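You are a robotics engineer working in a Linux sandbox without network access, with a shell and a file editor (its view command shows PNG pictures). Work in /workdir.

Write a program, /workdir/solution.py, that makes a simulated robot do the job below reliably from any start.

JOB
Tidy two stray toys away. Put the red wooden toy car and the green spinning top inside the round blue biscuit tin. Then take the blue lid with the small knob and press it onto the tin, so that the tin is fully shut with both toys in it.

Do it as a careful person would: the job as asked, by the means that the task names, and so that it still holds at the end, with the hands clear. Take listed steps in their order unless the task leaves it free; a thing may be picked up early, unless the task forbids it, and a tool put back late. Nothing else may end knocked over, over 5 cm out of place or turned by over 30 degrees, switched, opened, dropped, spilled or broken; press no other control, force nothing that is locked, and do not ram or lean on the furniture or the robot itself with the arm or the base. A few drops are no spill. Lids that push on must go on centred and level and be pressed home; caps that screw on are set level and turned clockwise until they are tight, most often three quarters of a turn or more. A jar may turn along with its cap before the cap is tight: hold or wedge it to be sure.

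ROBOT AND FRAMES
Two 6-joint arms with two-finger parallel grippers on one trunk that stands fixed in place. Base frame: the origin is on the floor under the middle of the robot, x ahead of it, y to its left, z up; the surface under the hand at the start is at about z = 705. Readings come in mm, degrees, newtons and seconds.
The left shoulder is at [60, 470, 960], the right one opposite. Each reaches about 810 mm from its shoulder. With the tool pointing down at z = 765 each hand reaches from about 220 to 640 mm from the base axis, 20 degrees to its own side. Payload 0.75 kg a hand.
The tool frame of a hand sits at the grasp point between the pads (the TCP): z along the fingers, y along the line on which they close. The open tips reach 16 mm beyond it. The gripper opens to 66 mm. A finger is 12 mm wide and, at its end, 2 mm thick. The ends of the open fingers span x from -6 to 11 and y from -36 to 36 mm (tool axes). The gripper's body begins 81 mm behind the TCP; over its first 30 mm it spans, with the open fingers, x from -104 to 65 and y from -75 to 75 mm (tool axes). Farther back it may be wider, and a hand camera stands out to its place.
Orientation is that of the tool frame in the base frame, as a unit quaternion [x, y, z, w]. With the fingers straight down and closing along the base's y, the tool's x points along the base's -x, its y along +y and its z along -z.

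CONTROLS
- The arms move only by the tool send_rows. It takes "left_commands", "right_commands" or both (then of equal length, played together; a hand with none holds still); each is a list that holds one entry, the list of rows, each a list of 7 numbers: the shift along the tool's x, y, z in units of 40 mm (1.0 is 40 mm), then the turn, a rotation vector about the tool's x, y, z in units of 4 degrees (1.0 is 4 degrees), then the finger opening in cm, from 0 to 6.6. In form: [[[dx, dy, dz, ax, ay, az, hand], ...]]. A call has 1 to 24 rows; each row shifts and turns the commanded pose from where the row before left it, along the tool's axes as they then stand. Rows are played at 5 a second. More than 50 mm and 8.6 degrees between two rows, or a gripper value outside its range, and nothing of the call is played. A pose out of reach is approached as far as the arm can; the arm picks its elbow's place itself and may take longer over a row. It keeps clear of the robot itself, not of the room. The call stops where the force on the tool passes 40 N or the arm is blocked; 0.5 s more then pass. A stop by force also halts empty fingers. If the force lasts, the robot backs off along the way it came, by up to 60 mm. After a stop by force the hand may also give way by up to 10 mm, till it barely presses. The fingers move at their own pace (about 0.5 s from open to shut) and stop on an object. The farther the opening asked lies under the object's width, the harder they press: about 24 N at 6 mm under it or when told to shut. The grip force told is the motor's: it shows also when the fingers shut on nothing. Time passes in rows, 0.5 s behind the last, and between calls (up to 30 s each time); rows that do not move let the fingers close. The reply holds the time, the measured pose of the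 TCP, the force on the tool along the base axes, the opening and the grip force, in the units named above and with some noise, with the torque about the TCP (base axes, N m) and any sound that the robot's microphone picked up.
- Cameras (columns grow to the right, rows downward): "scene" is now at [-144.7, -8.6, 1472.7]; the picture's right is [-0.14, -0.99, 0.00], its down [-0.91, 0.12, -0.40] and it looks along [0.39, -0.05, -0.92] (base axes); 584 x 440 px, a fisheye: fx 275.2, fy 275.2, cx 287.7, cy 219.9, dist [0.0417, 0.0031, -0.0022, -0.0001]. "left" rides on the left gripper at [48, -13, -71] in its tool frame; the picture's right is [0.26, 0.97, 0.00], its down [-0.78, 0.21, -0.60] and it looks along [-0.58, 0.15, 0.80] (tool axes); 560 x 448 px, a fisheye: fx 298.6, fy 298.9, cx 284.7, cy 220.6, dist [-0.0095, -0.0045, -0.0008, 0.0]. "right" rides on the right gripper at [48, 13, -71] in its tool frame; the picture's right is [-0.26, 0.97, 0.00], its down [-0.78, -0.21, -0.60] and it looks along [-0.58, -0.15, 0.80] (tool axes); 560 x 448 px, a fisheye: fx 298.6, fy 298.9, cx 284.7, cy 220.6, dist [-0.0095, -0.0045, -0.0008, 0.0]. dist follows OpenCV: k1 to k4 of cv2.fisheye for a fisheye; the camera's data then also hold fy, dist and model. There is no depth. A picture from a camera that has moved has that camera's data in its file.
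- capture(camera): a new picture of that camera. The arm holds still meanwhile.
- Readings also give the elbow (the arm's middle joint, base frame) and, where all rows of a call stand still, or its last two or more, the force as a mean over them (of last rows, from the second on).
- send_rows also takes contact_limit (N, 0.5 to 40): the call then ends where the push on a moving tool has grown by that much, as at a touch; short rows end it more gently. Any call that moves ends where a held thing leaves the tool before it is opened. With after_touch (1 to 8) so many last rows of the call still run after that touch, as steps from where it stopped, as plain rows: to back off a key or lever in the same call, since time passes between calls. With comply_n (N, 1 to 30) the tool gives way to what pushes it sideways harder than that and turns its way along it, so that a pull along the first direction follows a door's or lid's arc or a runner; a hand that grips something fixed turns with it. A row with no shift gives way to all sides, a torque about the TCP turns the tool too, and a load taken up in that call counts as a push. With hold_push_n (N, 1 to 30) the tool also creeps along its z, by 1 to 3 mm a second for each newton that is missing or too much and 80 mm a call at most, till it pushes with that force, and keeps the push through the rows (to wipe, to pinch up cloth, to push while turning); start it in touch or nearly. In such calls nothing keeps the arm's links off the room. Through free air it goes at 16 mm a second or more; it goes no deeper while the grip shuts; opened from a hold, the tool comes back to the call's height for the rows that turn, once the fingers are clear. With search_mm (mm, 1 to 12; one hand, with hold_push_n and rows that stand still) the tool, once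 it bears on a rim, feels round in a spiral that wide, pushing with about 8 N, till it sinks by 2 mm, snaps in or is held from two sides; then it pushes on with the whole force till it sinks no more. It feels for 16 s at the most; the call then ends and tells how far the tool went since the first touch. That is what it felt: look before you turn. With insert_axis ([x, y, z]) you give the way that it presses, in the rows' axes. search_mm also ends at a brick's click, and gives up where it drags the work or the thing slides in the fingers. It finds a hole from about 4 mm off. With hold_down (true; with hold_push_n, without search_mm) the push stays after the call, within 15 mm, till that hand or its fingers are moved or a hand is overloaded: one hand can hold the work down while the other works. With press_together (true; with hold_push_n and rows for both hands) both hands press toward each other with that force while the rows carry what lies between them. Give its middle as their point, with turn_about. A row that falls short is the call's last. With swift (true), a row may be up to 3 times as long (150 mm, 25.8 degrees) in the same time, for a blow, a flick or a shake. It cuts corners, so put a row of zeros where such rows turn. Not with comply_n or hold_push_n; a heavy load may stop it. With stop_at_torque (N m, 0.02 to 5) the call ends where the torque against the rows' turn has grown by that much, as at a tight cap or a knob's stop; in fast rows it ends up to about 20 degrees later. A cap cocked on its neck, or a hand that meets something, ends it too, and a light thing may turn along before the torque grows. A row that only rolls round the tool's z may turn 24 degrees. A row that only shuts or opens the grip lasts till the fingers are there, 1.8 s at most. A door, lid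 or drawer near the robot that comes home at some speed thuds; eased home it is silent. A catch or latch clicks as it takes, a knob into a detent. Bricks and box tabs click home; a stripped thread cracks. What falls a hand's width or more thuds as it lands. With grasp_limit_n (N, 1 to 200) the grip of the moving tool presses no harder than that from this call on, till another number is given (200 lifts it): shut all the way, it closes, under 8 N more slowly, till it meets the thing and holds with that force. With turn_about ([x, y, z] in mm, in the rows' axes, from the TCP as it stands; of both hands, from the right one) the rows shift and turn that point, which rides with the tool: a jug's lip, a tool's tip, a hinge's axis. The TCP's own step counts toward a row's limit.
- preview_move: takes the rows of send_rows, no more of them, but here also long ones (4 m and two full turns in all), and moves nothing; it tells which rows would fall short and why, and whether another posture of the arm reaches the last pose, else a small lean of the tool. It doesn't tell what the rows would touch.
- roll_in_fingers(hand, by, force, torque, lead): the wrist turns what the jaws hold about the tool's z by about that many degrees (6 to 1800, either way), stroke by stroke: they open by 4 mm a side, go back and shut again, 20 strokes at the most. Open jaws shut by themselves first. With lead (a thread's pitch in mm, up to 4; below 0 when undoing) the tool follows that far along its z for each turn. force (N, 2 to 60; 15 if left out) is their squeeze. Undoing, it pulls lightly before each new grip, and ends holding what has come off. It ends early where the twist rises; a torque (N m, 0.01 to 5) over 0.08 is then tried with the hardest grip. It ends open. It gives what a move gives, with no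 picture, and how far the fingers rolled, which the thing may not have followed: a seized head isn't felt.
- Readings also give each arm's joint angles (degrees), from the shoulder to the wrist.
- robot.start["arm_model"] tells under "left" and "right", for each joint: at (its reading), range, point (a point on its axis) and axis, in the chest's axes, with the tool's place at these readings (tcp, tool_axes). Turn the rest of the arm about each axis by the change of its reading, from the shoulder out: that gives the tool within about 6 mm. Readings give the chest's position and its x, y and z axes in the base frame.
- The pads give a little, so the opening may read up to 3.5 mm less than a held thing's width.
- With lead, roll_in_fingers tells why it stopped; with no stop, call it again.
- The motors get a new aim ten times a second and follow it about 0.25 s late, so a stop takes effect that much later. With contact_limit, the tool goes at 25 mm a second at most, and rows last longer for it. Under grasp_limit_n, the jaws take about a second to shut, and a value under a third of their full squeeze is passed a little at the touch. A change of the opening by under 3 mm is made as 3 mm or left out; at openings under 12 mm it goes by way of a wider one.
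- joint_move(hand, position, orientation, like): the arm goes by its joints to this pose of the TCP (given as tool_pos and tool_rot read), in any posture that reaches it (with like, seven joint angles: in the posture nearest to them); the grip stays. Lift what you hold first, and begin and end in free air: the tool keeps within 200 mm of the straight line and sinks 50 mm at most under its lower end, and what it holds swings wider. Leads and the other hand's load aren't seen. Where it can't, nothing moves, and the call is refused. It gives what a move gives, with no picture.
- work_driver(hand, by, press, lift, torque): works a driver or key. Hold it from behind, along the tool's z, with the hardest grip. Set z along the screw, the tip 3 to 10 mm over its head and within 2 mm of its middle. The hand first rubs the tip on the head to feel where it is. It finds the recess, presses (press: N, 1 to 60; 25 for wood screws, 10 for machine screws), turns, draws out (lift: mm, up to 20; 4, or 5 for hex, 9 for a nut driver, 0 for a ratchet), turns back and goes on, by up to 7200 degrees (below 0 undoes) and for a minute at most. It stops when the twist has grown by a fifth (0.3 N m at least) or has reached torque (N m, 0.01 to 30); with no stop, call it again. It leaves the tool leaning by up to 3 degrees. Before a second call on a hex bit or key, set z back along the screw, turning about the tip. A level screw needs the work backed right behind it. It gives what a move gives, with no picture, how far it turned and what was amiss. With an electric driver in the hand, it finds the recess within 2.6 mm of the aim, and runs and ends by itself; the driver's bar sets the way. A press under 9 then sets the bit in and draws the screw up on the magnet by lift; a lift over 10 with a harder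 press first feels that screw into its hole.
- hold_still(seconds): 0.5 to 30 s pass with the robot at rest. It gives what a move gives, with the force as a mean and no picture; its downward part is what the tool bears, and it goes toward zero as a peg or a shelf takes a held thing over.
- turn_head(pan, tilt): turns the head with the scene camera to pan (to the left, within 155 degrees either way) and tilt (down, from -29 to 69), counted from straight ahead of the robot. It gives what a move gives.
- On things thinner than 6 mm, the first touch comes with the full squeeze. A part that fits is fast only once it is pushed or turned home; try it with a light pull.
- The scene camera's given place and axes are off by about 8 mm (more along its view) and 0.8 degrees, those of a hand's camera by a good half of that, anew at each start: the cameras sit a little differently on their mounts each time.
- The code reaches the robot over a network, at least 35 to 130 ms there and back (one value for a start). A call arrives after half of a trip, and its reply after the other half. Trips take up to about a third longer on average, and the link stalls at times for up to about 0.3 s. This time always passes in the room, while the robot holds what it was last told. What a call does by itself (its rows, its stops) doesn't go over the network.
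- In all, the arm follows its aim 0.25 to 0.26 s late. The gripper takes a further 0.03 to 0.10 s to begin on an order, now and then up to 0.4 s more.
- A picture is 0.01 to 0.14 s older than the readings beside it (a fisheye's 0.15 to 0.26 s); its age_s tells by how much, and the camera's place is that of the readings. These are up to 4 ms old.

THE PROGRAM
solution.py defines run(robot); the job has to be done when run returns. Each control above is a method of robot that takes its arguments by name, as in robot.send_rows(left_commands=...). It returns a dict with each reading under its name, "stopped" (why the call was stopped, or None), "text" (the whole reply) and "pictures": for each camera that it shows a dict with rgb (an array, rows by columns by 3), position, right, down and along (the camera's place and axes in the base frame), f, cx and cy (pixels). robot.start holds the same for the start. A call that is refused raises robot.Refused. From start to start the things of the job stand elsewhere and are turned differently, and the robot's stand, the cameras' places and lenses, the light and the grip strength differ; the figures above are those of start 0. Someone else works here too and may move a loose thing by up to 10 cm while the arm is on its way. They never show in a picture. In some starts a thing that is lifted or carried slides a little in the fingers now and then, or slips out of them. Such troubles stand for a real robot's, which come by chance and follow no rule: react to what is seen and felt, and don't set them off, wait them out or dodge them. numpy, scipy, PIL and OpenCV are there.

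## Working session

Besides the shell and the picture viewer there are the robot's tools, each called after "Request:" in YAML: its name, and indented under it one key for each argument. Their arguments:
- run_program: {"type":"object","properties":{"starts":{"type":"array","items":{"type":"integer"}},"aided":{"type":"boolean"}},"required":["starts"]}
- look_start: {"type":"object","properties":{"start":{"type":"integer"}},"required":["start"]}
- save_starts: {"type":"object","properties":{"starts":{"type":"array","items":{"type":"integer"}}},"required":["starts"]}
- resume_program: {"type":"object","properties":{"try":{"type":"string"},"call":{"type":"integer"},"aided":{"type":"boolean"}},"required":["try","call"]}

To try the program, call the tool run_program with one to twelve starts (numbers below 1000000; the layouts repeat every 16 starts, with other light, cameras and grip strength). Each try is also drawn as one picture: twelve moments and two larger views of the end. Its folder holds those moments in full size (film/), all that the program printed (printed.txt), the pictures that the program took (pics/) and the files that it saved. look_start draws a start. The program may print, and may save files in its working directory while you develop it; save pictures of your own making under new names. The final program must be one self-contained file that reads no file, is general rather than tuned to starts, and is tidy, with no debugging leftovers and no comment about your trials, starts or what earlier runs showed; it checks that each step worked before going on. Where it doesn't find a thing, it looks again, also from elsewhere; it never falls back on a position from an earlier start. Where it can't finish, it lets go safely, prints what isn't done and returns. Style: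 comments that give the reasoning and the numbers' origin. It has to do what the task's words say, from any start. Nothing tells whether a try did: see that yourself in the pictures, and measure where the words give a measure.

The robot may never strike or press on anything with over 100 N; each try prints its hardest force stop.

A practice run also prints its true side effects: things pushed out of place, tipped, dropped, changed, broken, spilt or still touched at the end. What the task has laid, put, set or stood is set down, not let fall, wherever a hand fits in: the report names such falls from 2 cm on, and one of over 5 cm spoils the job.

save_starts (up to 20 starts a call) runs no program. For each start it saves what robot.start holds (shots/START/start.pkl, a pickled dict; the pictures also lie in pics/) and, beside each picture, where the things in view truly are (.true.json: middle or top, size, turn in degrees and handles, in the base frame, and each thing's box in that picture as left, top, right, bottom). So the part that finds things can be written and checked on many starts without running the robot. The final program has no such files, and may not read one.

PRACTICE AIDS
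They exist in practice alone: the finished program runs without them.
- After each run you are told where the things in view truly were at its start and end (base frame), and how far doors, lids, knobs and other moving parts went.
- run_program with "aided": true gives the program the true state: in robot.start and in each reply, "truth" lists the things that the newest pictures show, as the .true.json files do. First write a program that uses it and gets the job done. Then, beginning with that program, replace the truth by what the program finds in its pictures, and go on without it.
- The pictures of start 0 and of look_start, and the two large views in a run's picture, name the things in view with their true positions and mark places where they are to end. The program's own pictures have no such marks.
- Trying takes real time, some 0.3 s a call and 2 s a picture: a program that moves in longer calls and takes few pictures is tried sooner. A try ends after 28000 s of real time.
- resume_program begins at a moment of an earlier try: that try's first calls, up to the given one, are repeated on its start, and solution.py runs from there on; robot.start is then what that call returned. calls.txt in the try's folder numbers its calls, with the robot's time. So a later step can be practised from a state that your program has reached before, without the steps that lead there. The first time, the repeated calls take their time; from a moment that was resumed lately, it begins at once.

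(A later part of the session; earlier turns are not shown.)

View /workdir/view/scenes0.png

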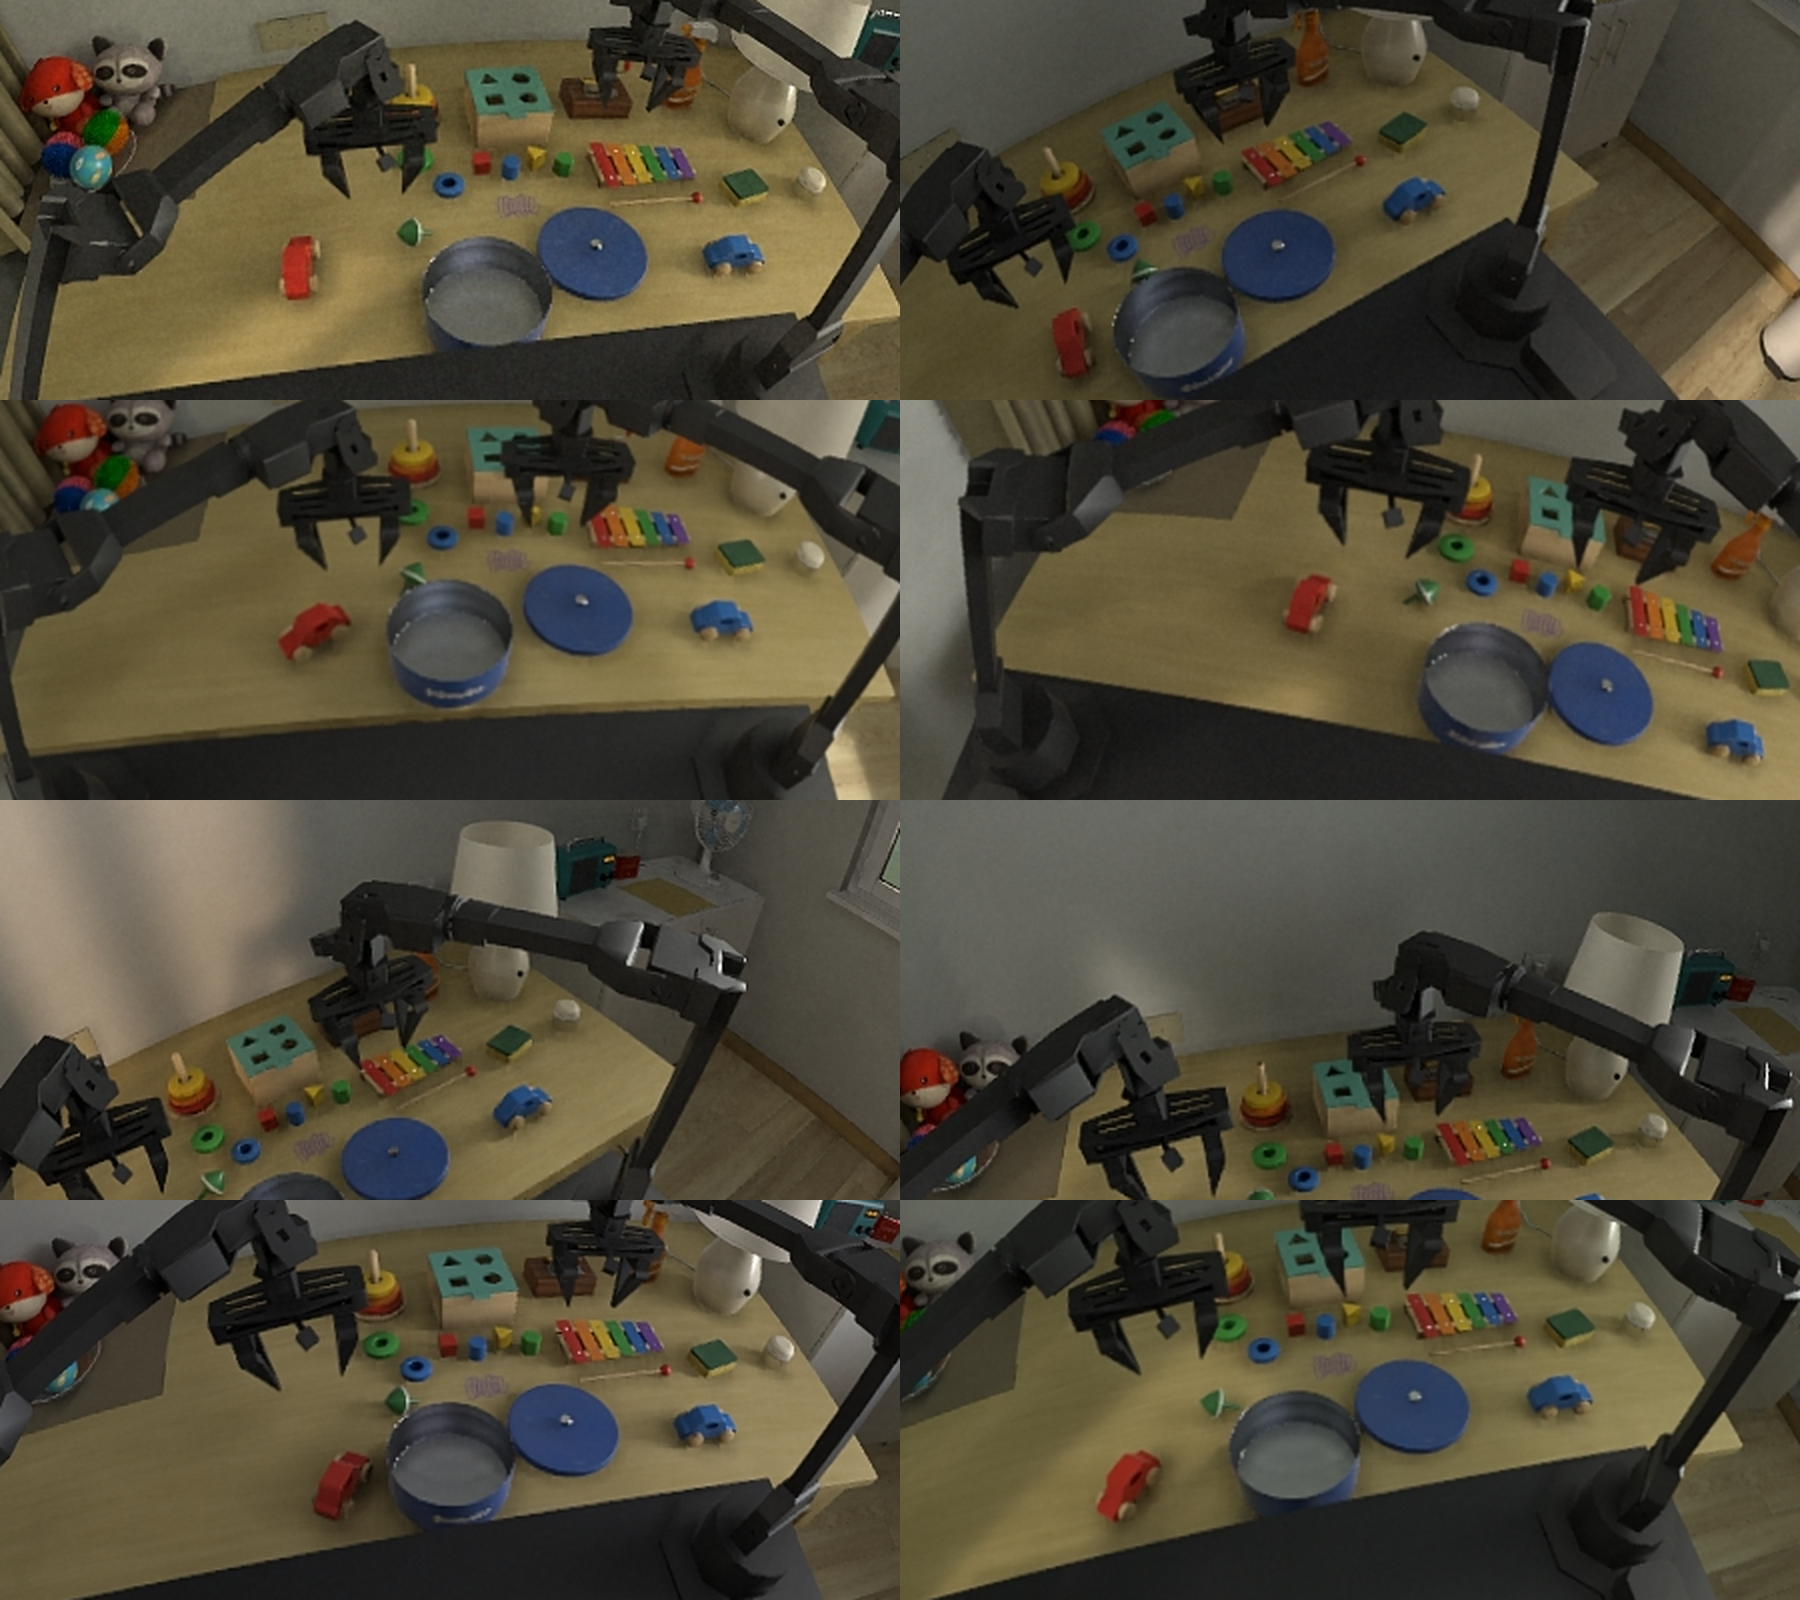

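View /workdir/view/scenes1.png

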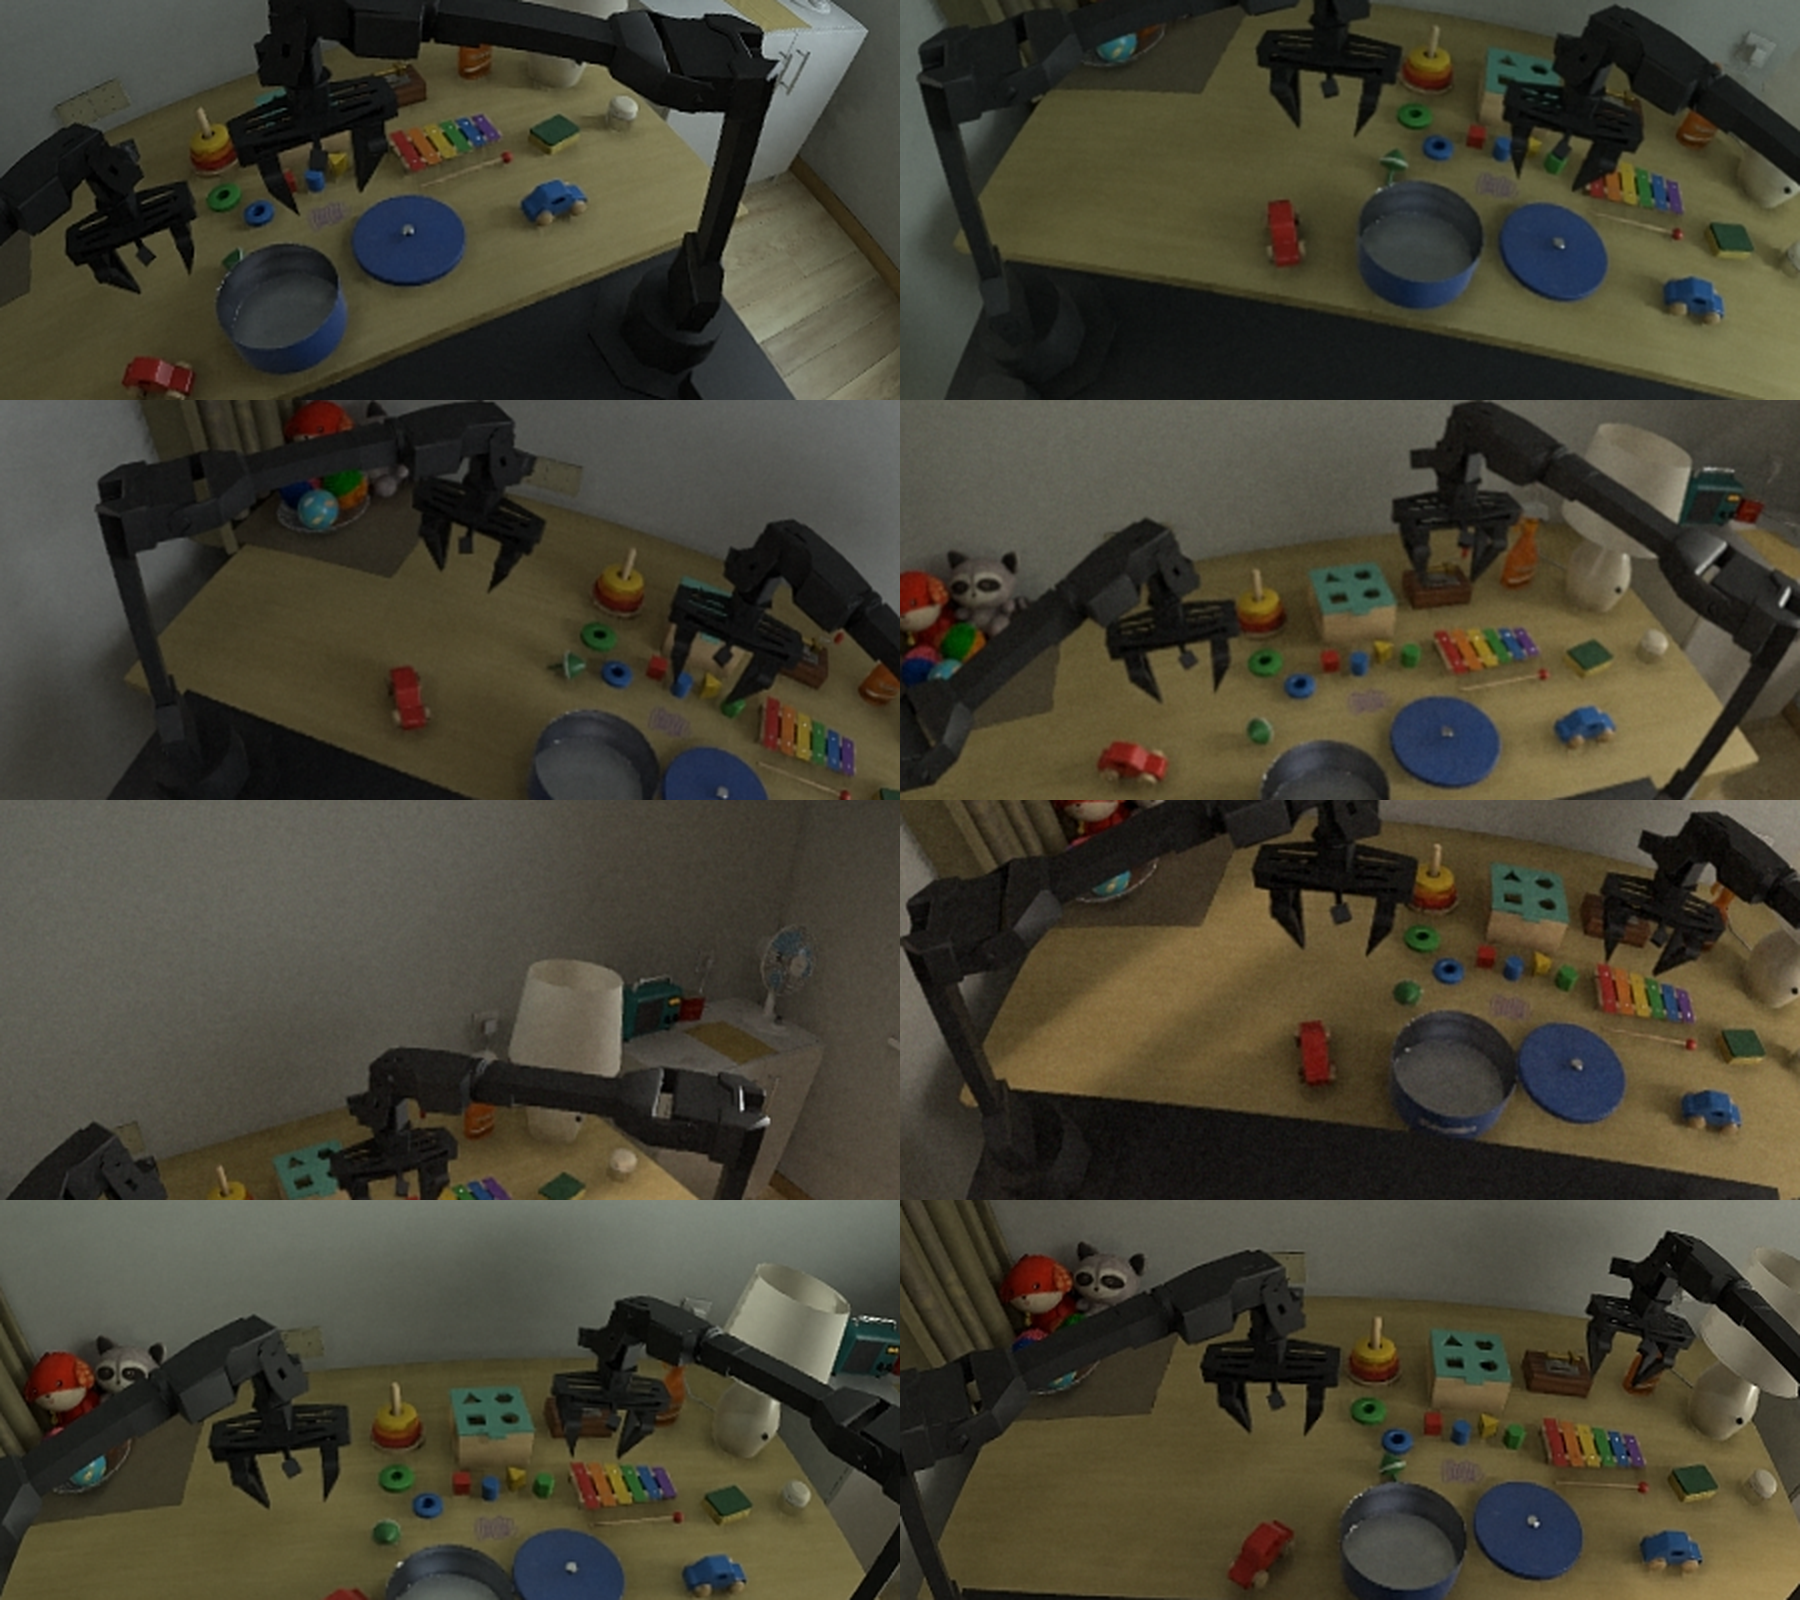

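```bash
cd /workdir; python3 - <<'E'
from PIL import Image
import json
def crops(name,cam,out,n=16,sz=260,pad=12):
    W=Image.new('RGB',(6*sz,3*sz)); k=0
    for s in range(16):
        for t in json.load(open(f'shots/{s}/pics/000_{cam}.true.json'))['things']:
            if t['name']==name and (name!='toy car' or t['centre'][1]>-400):
                l,tp,r,b=t['box']; cx,cy=(l+r)/2,(tp+b)/2; h=max(r-l,b-tp)/2+pad
                im=Image.open(f'shots/{s}/pics/000_{cam}.png').crop((int(cx-h),int(cy-h),int(cx+h),int(cy+h))).resize((sz,sz),Image.LANCZOS)
                W.paste(im,((k%6)*sz,(k//6)*sz)); k+=1
    W.save(out)
crops('toy car','left','view/cars.png'); crops('spinning top','left','view/tops.png')
E
```

```text
Traceback (most recent call last):
  File "<stdin>", line 12, in <module>
  File "<stdin>", line 8, in crops
KeyError: 'box'
```

View /workdir/view/cars.png

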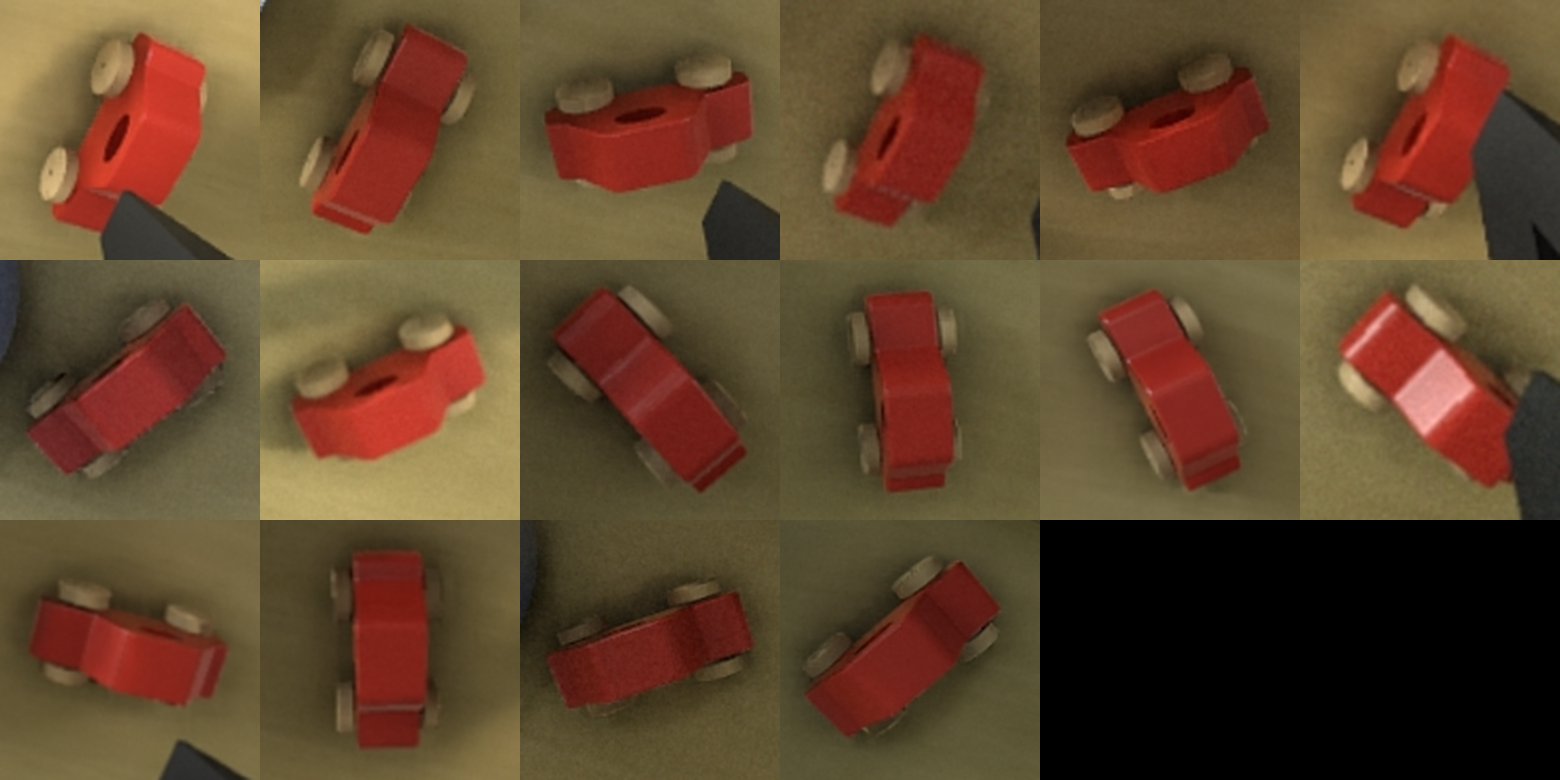

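View /workdir/view/tops.png

```text
The path /workdir/view/tops.png does not exist. Please provide a valid path.
```

```bash
cd /workdir; python3 - <<'E'
from PIL import Image
import json
def crops(name,cam,out,sz=220,pad=12):
    W=Image.new('RGB',(6*sz,3*sz)); k=0
    for s in range(16):
        for t in json.load(open(f'shots/{s}/pics/000_{cam}.true.json'))['things']:
            if t['name']==name and 'box' in t:
                l,tp,r,b=t['box']; cx,cy=(l+r)/2,(tp+b)/2; h=max(r-l,b-tp)/2+pad
                im=Image.open(f'shots/{s}/pics/000_{cam}.png').crop((int(cx-h),int(cy-h),int(cx+h),int(cy+h))).resize((sz,sz),Image.LANCZOS)
                W.paste(im,((k%6)*sz,(k//6)*sz)); k+=1
    W.save(out)
crops('spinning top','left','view/tops.png')
W=Image.new('RGB',(560*3,448*2))
for i,s in enumerate([3,7,8]):
    W.paste(Image.open(f'shots/{s}/pics/000_left.png'),(i*560,0)); W.paste(Image.open(f'shots/{s}/pics/000_right.png'),(i*560,448))
W.save('view/hands.png')
E
```

```text
(no output)
```

View /workdir/view/tops.png

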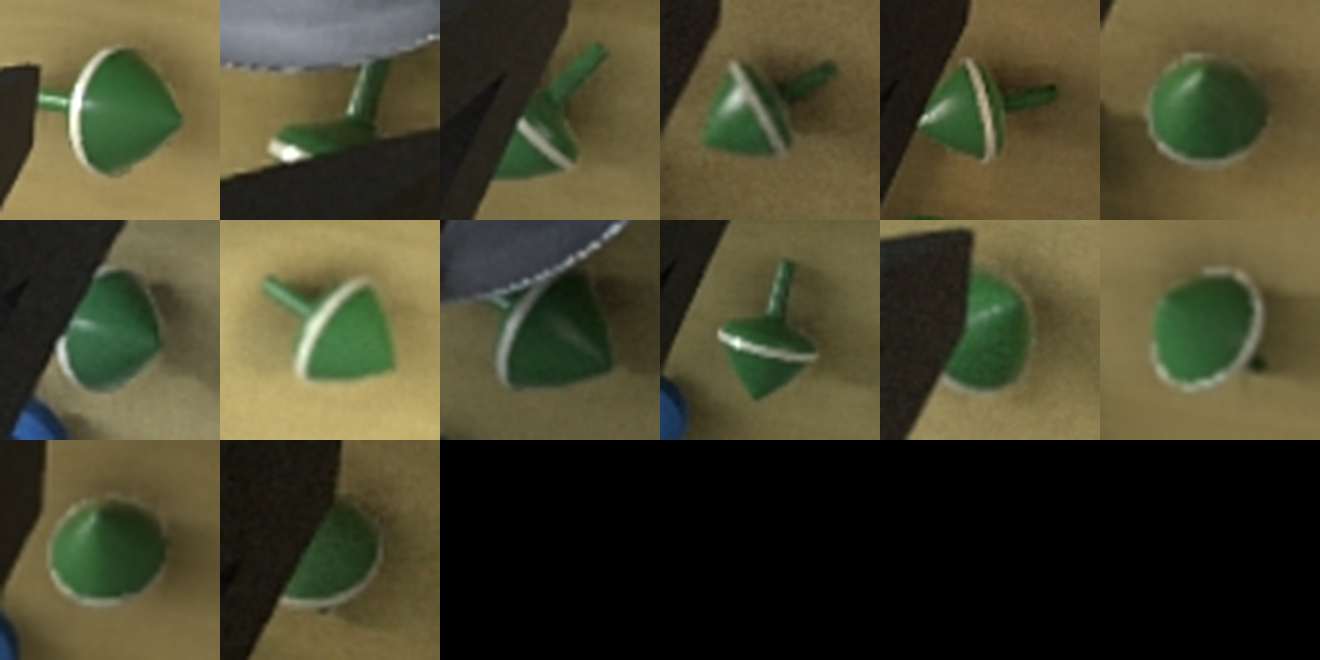

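View /workdir/view/hands.png

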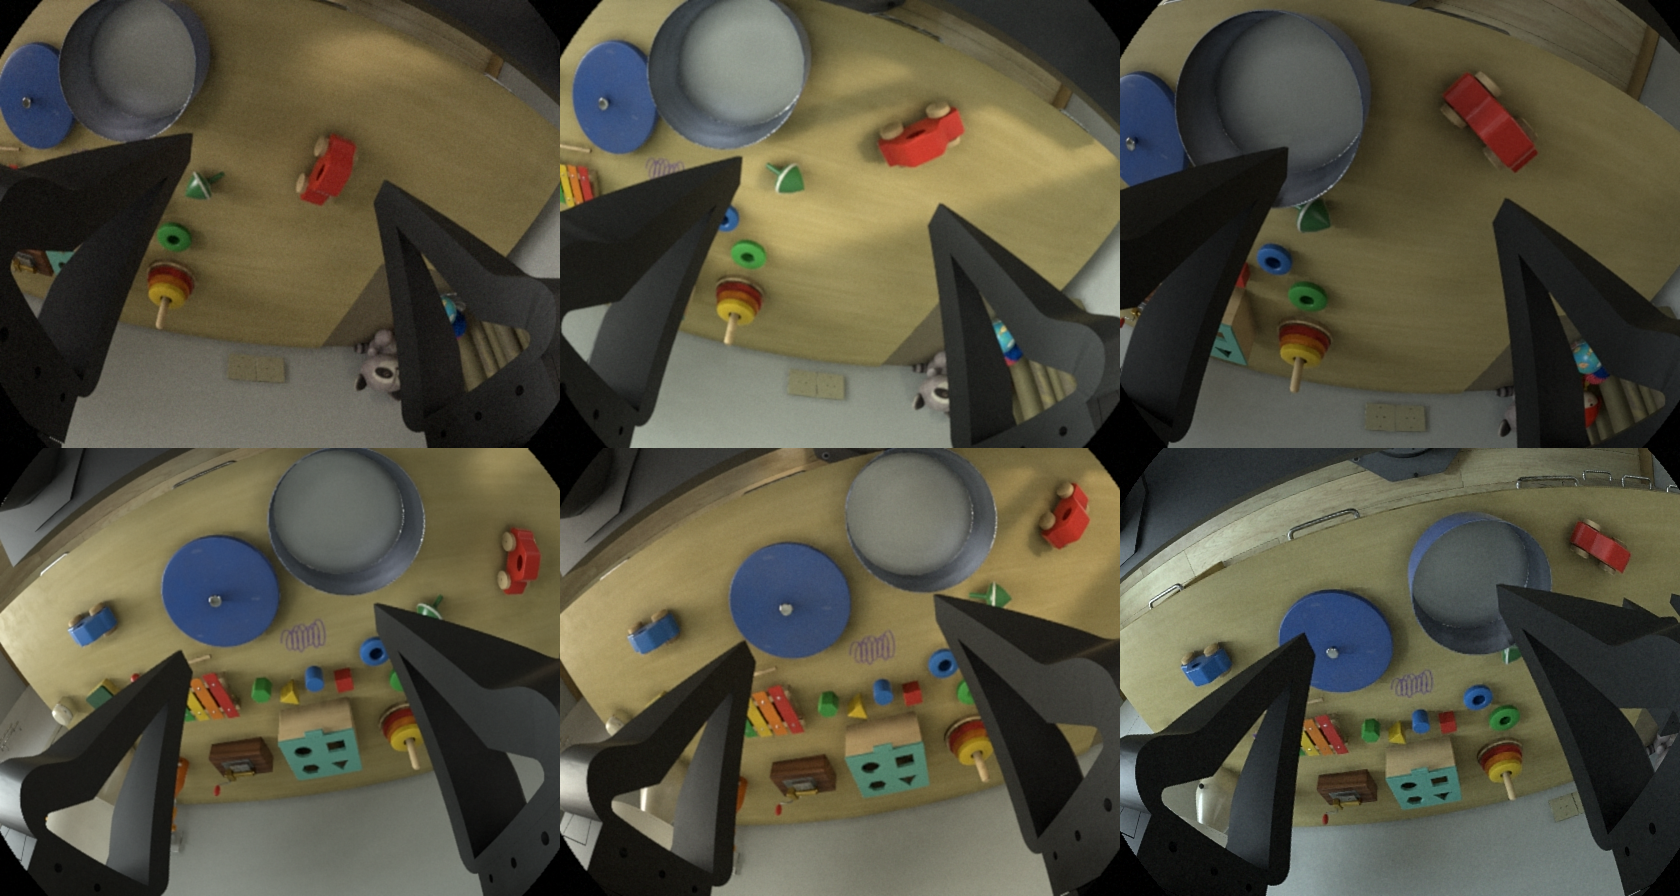

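```bash
cd /workdir; cat > solution.py <<'E'
import numpy as np, time
from scipy.spatial.transform import Rotation as Rot
def run(robot):
    def show(tag,r):
        print(tag, r['clock'], r['right_tool_pos'], np.round(Rot.from_quat(r['right_tool_rot']).as_euler('xyz',degrees=True),1), r['right_contact_force'], r['right_opening'], r['stopped'], list(r.get('pictures',{})))
    print([m for m in dir(robot) if not m.startswith('_')])
    def mv(rows,**k):
        t=time.time(); r=robot.send_rows(right_commands=[rows],**k); show('%.1fs'%(time.time()-t),r); return r
    Z=[0,0,0,0,0,0,6.6]
    r=mv([Z]); print(r['text']); print(r.keys())
    for i in range(2): mv([Z])
    print('down 120'); mv([[0,0,1,0,0,0,6.6]]*3)
    for i in range(2): mv([Z])
    print('y 1mm steps')
    for i in range(6): mv([[0,1/40,0,0,0,0,6.6]])
    print('y -2mm steps')
    for i in range(6): mv([[0,-2/40,0,0,0,0,6.6]])
    print('z -2mm steps')
    for i in range(8): mv([[0,0,-2/40,0,0,0,6.6]])
    print('x 2mm steps')
    for i in range(6): mv([[2/40,0,0,0,0,0,6.6]])
    print('y 200'); mv([[0,1,0,0,0,0,6.6]]*5); mv([Z])
    print('y -200'); mv([[0,-1,0,0,0,0,6.6]]*5); mv([Z])
    r=robot.preview_move(right_commands=[[[-10,0,0,0,0,0,6.6]]]); print(r)
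    r=robot.preview_move(right_commands=[[[-1,0,0,0,0,0,6.6]]]); print(r)
    r=robot.hold_still(seconds=1); print(r['text'])
    r=robot.capture(camera='right'); print(r['text']); print(r.keys())
    r=robot.turn_head(pan=0,tilt=55); print(r['text']); print(list(r['pictures']))
E
```

```text
(no output)
```

Request:
run_program:
  starts: [0]
  aided: true

```text
start 0: the program ran to its end; ended at 36 s after 41 calls; force stops 0; side effects: none; picture: runs/002_start0/film.png
truly, at the start (base frame, mm): toy car middle [428.0, 160.0, 736.0], turned -3.0 degrees; biscuit tin middle [297.0, -135.0, 747.0], turned 88.0 degrees; spinning top middle [469.0, -43.0, 728.0], turned -75.0 degrees; lid middle [400.0, -350.0, 722.0], turned -90.0 degrees; rear wheels of the red toy car middle [392.0, 162.0, 721.0], turned to -0.0 degrees (shut 0.0, open 360.0); front wheels of the red toy car middle [464.0, 158.0, 721.0], turned to -0.0 degrees (shut 0.0, open 360.0); green hexagon block middle [608.0, -349.0, 724.0], turned -39.0 degrees; yellow triangle block middle [635.0, -293.0, 724.0], turned -56.0 degrees; blue cylinder block middle [608.0, -243.0, 724.0], turned -73.0 degrees; glockenspiel mallet middle [512.0, -520.0, 713.0], turned -90.0 degrees; toy glockenspiel middle [600.0, -520.0, 718.0], turned -90.0 degrees; blue stacking ring middle [585.0, -120.0, 714.0], turned -90.0 degrees; red cube block middle [630.0, -190.0, 721.0], turned -90.0 degrees; rear wheels of the blue toy car middle [360.0, -588.0, 721.0], turned to 0.0 degrees (shut 0.0, open 360.0); shape sorter lid middle [763.0, -265.0, 794.0], turned to -0.0 degrees (shut 0.0, open 115.0); toy car middle [360.0, -624.0, 736.0], turned -90.0 degrees
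truly, at the end (base frame, mm): toy car middle [428.0, 160.0, 736.0], turned -3.0 degrees; biscuit tin middle [297.0, -135.0, 747.0], turned 88.0 degrees; spinning top middle [469.0, -43.0, 728.0], turned -75.0 degrees; lid middle [400.0, -350.0, 722.0], turned -90.0 degrees; green hexagon block middle [608.0, -349.0, 724.0], turned -39.0 degrees; yellow triangle block middle [635.0, -293.0, 724.0], turned -56.0 degrees; blue cylinder block middle [608.0, -243.0, 724.0], turned -73.0 degrees; glockenspiel mallet middle [512.0, -520.0, 713.0], turned -90.0 degrees; toy glockenspiel middle [600.0, -520.0, 718.0], turned -90.0 degrees; rear wheels of the red toy car middle [392.0, 162.0, 721.0], turned to -0.0 degrees (shut 0.0, open 360.0); rear wheels of the blue toy car middle [360.0, -588.0, 721.0], turned to 0.0 degrees (shut 0.0, open 360.0); red cube block middle [630.0, -190.0, 721.0], turned -90.0 degrees; front wheels of the red toy car middle [464.0, 158.0, 721.0], turned to -0.0 degrees (shut 0.0, open 360.0); toy car middle [360.0, -624.0, 736.0], turned -90.0 degrees; blue stacking ring middle [585.0, -120.0, 714.0], turned -90.0 degrees; shape sorter lid middle [763.0, -265.0, 794.0], turned to -0.0 degrees (shut 0.0, open 115.0)
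truly, parts that move: rear wheels of the red toy car turns from 0 (shut) to 360 (open) degrees: -0 at the start, -0 to -0 on the way, -0 at the end; front wheels of the red toy car turns from 0 (shut) to 360 (open) degrees: -0 at the start, -0 to -0 on the way, -0 at the end; rear wheels of the blue toy car turns from 0 (shut) to 360 (open) degrees: 0 at the start, 0 to 0 on the way, 0 at the end; shape sorter lid turns from 0 (shut) to 115 (open) degrees: -0 at the start, -0 to -0 on the way, -0 at the end
0, 0.0], 'pivot': [360.0, -588.0, 721.0], 'now': 0.0, 'shut_open': [0.0, 360.0]}, {'name': 'red cube block', 'centre': [630.0, -190.0, 721.0], 'size': [32.0, 32.0, 32.0], 'yaw': -90.0, 'tilt': 0, 'foot_top_z': [705.0, 737.0]}, {'name': 'front wheels of the red toy car', 'centre': [464.0, 158.0, 721.0], 'moves': 'turns', 'axis': [0.06, 1.0, 0.0], 'pivot': [464.0, 158.0, 721.0], 'now': -0.0, 'shut_open': [0.0, 360.0]}, {'name': 'toy car', 'centre': [360.0, -624.0, 736.0], 'size': [125.0, 62.0, 62.0], 'yaw': -90.0, 'tilt': 0, 'foot_top_z': [705.0, 767.0]}, {'name': 'blue stacking ring', 'centre': [585.0, -120.0, 714.0], 'size': [60.0, 60.0, 18.0], 'yaw': -90.0, 'tilt': 0, 'foot_top_z': [705.0, 723.0]}, {'name': 'shape sorter lid', 'centre': [763.0, -265.0, 794.0], 'moves': 'turns', 'axis': [0.0, 1.0, 0.0], 'pivot': [842.0, -265.0, 791.0], 'now': -0.0, 'shut_open': [0.0, 115.0]}], 'pictures': {}}
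clock: 34.8
left_tool_pos: [353.9, 8.2, 975.1]
left_tool_rot: [0.001, 1.0, 0.007, -0.004]
left_contact_force: [-1.9, 2.5, -0.4]
left_mean force: [-1.32, 2.24, -0.31]
left_torque: [-0.07, 0.01, -0.01]
left_opening: 66.0
left_grip_force: 0.1
left_joint angles: [57.5, 44.8, 0.0, 36.8, 0.0, 99.3, 57.4]
left_elbow: [196.1, 255.9, 1131.1]
right_tool_pos: [439.2, -359.5, 898.0]
right_tool_rot: [-0.001, 1.0, -0.006, -0.014]
right_contact_force: [15.3, 3.3, -2.2]
right_mean force: [14.79, 5.11, -2.13]
right_torque: [-0.18, 0.35, 0.0]
right_opening: 66.0
right_grip_force: 0.1
right_joint angles: [16.4, 14.8, 0.0, 102.4, -0.2, 64.5, 16.3]
right_elbow: [189.1, -432.0, 1235.1]
chest position: [0.1, -0.1, 960.0]
chest axes: [[1.0, 0.0, 0.0], [0.0, 1.0, 0.0], [0.0, 0.0, 1.0]]
head pan, tilt: [-7.8, 66.6]
taken
dict_keys(['stopped', 'text', 'taken', 'truth', 'pictures'])
clock: 36.2
left_tool_pos: [353.9, 8.2, 975.1]
left_tool_rot: [0.001, 1.0, 0.007, -0.004]
left_contact_force: [-0.7, 1.7, -0.5]
left_torque: [-0.04, 0.01, 0.02]
left_opening: 66.0
left_grip_force: 0.1
left_joint angles: [57.5, 44.8, 0.0, 36.8, 0.0, 99.3, 57.4]
left_elbow: [196.1, 255.9, 1131.1]
right_tool_pos: [439.1, -359.5, 898.1]
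right_tool_rot: [-0.001, 1.0, -0.006, -0.014]
right_contact_force: [13.0, 3.6, -3.0]
right_torque: [-0.17, 0.31, 0.03]
right_opening: 66.0
right_grip_force: 0.0
right_joint angles: [16.4, 14.8, 0.0, 102.4, -0.2, 64.5, 16.3]
right_elbow: [189.1, -432.0, 1235.1]
chest position: [0.1, -0.1, 960.0]
chest axes: [[1.0, 0.0, 0.0], [0.0, 1.0, 0.0], [0.0, 0.0, 1.0]]
head pan, tilt: [0.0, 55.1]
[]
```

```bash
cd /workdir; ls runs/002_start0 runs/002_start0/pics | head -30; cut -c1-330 runs/002_start0/printed.txt | grep -v "^left_\|^chest\|^head" | head -80; head -5 runs/002_start0/calls.txt | cut -c1-200
```

```text
runs/002_start0:
calls.txt
film
film.png
pics
printed.txt
solution.py

runs/002_start0/pics:
000_left.json
000_left.png
000_right.json
000_right.png
000_scene.json
000_scene.png
046_right.json
046_right.png
['Refused', 'start']
0.7s 0.8 [452.5, -353.7, 1008.5] [-179.7   -0.3 -179.9] [-3.0, 1.1, -2.0] 66.0 None []
clock: 0.8
right_tool_pos: [452.5, -353.7, 1008.5]
right_tool_rot: [-0.001, 1.0, -0.003, -0.003]
right_contact_force: [-3.0, 1.1, -2.0]
right_mean force: [-2.43, -0.38, -1.86]
right_torque: [0.05, -0.15, -0.01]
right_opening: 66.0
right_grip_force: 0.0
right_joint angles: [16.6, 10.5, 0.0, 86.5, -0.1, 83.5, 16.4]
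right_elbow: [168.0, -438.2, 1243.9]
right joints allow a turn about the tool's z of: [150.0, -190.0]
dict_keys(['stopped', 'text', 'clock', 'left_tool_pos', 'left_tool_rot', 'left_contact_force', 'left_mean force', 'left_torque', 'left_opening', 'left_grip_force', 'left_joint angles', 'left_elbow', 'right_tool_pos', 'right_tool_rot', 'right_contact_force', 'right_mean force', 'right_torque', 'right_opening', 'right_grip_force',
0.6s 1.7 [452.6, -353.7, 1008.6] [-179.7   -0.3 -179.9] [-2.6, -0.8, -1.7] 66.0 None []
0.6s 2.5 [452.6, -353.8, 1008.6] [-179.7   -0.3 -179.9] [-1.8, 0.0, -1.8] 66.0 None []
down 120
0.9s 3.9 [452.7, -353.9, 895.7] [-180.     0.5 -179.9] [1.0, 1.1, 6.4] 66.0 None []
0.6s 4.8 [452.4, -354.0, 895.2] [-179.9    0.3 -179.9] [1.1, 0.5, 6.8] 66.0 None []
0.5s 5.6 [452.0, -354.1, 894.9] [-179.9    0.3 -179.9] [1.6, 0.0, 6.4] 66.0 None []
y 1mm steps
1.1s 6.4 [451.7, -353.9, 893.8] [-179.9    0.2 -179.9] [-5.5, -1.2, 3.9] 66.0 None []
0.5s 7.3 [451.7, -353.8, 893.6] [-1.799e+02  1.000e-01 -1.799e+02] [-6.8, -2.3, 2.4] 66.0 None []
0.5s 8.2 [451.6, -353.0, 892.4] [-179.8   -0.  -179.9] [-14.3, -4.2, 0.4] 66.0 None []
0.6s 9.0 [451.4, -351.3, 892.1] [-179.8   -0.  -179.9] [-12.6, -4.9, -0.6] 66.0 None []
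0.6s 9.8 [451.3, -350.6, 892.2] [-179.8   -0.  -179.9] [-11.0, -3.2, 0.8] 66.0 None []
0.6s 10.7 [452.2, -349.3, 891.9] [-1.799e+02  1.000e-01 -1.798e+02] [-13.1, -5.0, -0.3] 66.0 None []
y -2mm steps
1.1s 11.6 [452.4, -349.4, 892.0] [-1.799e+02  1.000e-01 -1.799e+02] [-6.4, -2.1, 1.7] 66.0 None []
0.6s 12.4 [453.0, -350.5, 892.0] [-1.799e+02  1.000e-01 -1.799e+02] [-5.3, -0.7, 0.4] 66.0 None []
0.6s 13.3 [453.4, -352.6, 892.0] [-1.799e+02  1.000e-01 -1.799e+02] [4.0, 2.2, 3.2] 66.0 None []
0.7s 14.2 [453.8, -354.4, 891.8] [-179.9   -0.  -179.9] [3.7, 1.5, 2.9] 66.0 None []
0.6s 15.1 [452.6, -356.7, 890.0] [-179.8   -0.3 -179.9] [5.9, 2.4, 2.3] 66.0 None []
0.6s 15.9 [452.5, -358.6, 889.7] [-179.7   -0.3 -179.9] [5.3, 1.5, 2.9] 66.0 None []
z -2mm steps
1.1s 16.8 [452.4, -358.7, 889.6] [-179.7   -0.3 -179.9] [5.7, 1.7, 0.5] 66.0 None []
0.5s 17.6 [452.0, -358.9, 889.6] [-179.7   -0.5 -179.9] [3.1, 1.7, -1.5] 66.0 None []
0.6s 18.5 [450.8, -359.6, 889.7] [-179.7   -0.8 -179.9] [-2.2, 0.1, -4.5] 66.0 None []
0.6s 19.3 [450.0, -359.9, 890.1] [-179.5   -1.1 -179.9] [-5.1, -1.2, -6.0] 66.0 None []
0.5s 20.2 [449.6, -360.2, 890.9] [-179.5   -1.3 -179.9] [-3.2, -0.6, -6.2] 66.0 None []
0.6s 21.0 [449.5, -360.5, 891.2] [-179.5   -1.4 -179.9] [-1.0, 0.7, -6.9] 66.0 None []
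1.0s 21.9 [449.8, -360.5, 892.7] [-179.4   -1.6 -179.9] [-0.8, -1.2, -8.4] 66.0 None []
0.6s 22.7 [449.4, -360.7, 893.6] [-179.4   -1.7 -179.9] [-0.3, 0.5, -9.3] 66.0 None []
x 2mm steps
0.6s 23.6 [449.7, -360.6, 895.2] [-179.4   -1.5 -179.9] [14.3, 3.6, -4.5] 66.0 None []
0.5s 24.4 [448.4, -360.6, 896.5] [-179.4   -1.5 -179.9] [16.5, 4.5, -3.0] 66.0 None []
0.5s 25.3 [445.4, -360.3, 896.6] [-179.4   -1.6 -179.8] [15.4, 4.1, -1.5] 66.0 None []
0.5s 26.1 [443.5, -360.1, 896.4] [-179.4   -1.6 -179.8] [17.0, 3.9, -2.5] 66.0 None []
0.9s 26.9 [441.9, -360.5, 897.1] [-179.4   -1.6 -179.8] [16.0, 3.6, -1.6] 66.0 None []
0.6s 27.8 [440.1, -360.6, 897.0] [-179.4   -1.6 -179.8] [16.7, 4.8, -2.9] 66.0 None []
y 200
1.0s 29.5 [439.2, -164.8, 906.7] [-1.797e+02  1.000e-01 -1.798e+02] [-13.4, -10.5, -1.8] 66.0 None []
0.5s 30.3 [439.5, -163.8, 906.6] [-1.797e+02  1.000e-01 -1.798e+02] [-14.4, -11.0, -1.0] 66.0 None []
y -200
1.0s 32.0 [439.5, -357.4, 898.1] [-179.3   -1.6 -179.9] [15.0, 3.9, -1.6] 66.0 None []
0.9s 32.8 [439.4, -359.4, 897.9] [-179.3   -1.6 -179.9] [15.1, 4.6, -2.3] 66.0 None []
{'stopped': None, 'text': 'right hand would fall short: row 1 (row 1: the arm is stretched; short by 204.0 mm and 0.0 degrees; no clear posture reaches the last pose from here)', 'right hand would fall short': 'row 1 (row 1: the arm is stretched; short by 204.0 mm and 0.0 degrees; no clear posture reaches the last pose from here
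{'stopped': None, 'text': 'every row is in reach', 'every row is in reach': '', 'truth': [{'name': 'toy car', 'centre': [428.0, 160.0, 736.0], 'size': [125.0, 62.0, 62.0], 'yaw': -3.0, 'tilt': 0, 'foot_top_z': [705.0, 767.0]}, {'name': 'biscuit tin', 'centre': [297.0, -135.0, 747.0], 'size': [196.0, 196.0, 85.0], 'yaw': 88.0, 't
clock: 34.8
right_tool_pos: [439.2, -359.5, 898.0]
right_tool_rot: [-0.001, 1.0, -0.006, -0.014]
right_contact_force: [15.3, 3.3, -2.2]
right_mean force: [14.79, 5.11, -2.13]
right_torque: [-0.18, 0.35, 0.0]
right_opening: 66.0
right_grip_force: 0.1
right_joint angles: [16.4, 14.8, 0.0, 102.4, -0.2, 64.5, 16.3]
right_elbow: [189.1, -432.0, 1235.1]
taken
dict_keys(['stopped', 'text', 'taken', 'truth', 'pictures'])
clock: 36.2
right_tool_pos: [439.1, -359.5, 898.1]
right_tool_rot: [-0.001, 1.0, -0.006, -0.014]
right_contact_force: [13.0, 3.6, -3.0]
right_torque: [-0.17, 0.31, 0.03]
right_opening: 66.0
right_grip_force: 0.0
right_joint angles: [16.4, 14.8, 0.0, 102.4, -0.2, 64.5, 16.3]
right_elbow: [189.1, -432.0, 1235.1]
[]
1 0.8 s send_rows
2 1.7 s send_rows
3 2.5 s send_rows
4 3.9 s send_rows
5 4.8 s send_rows
```

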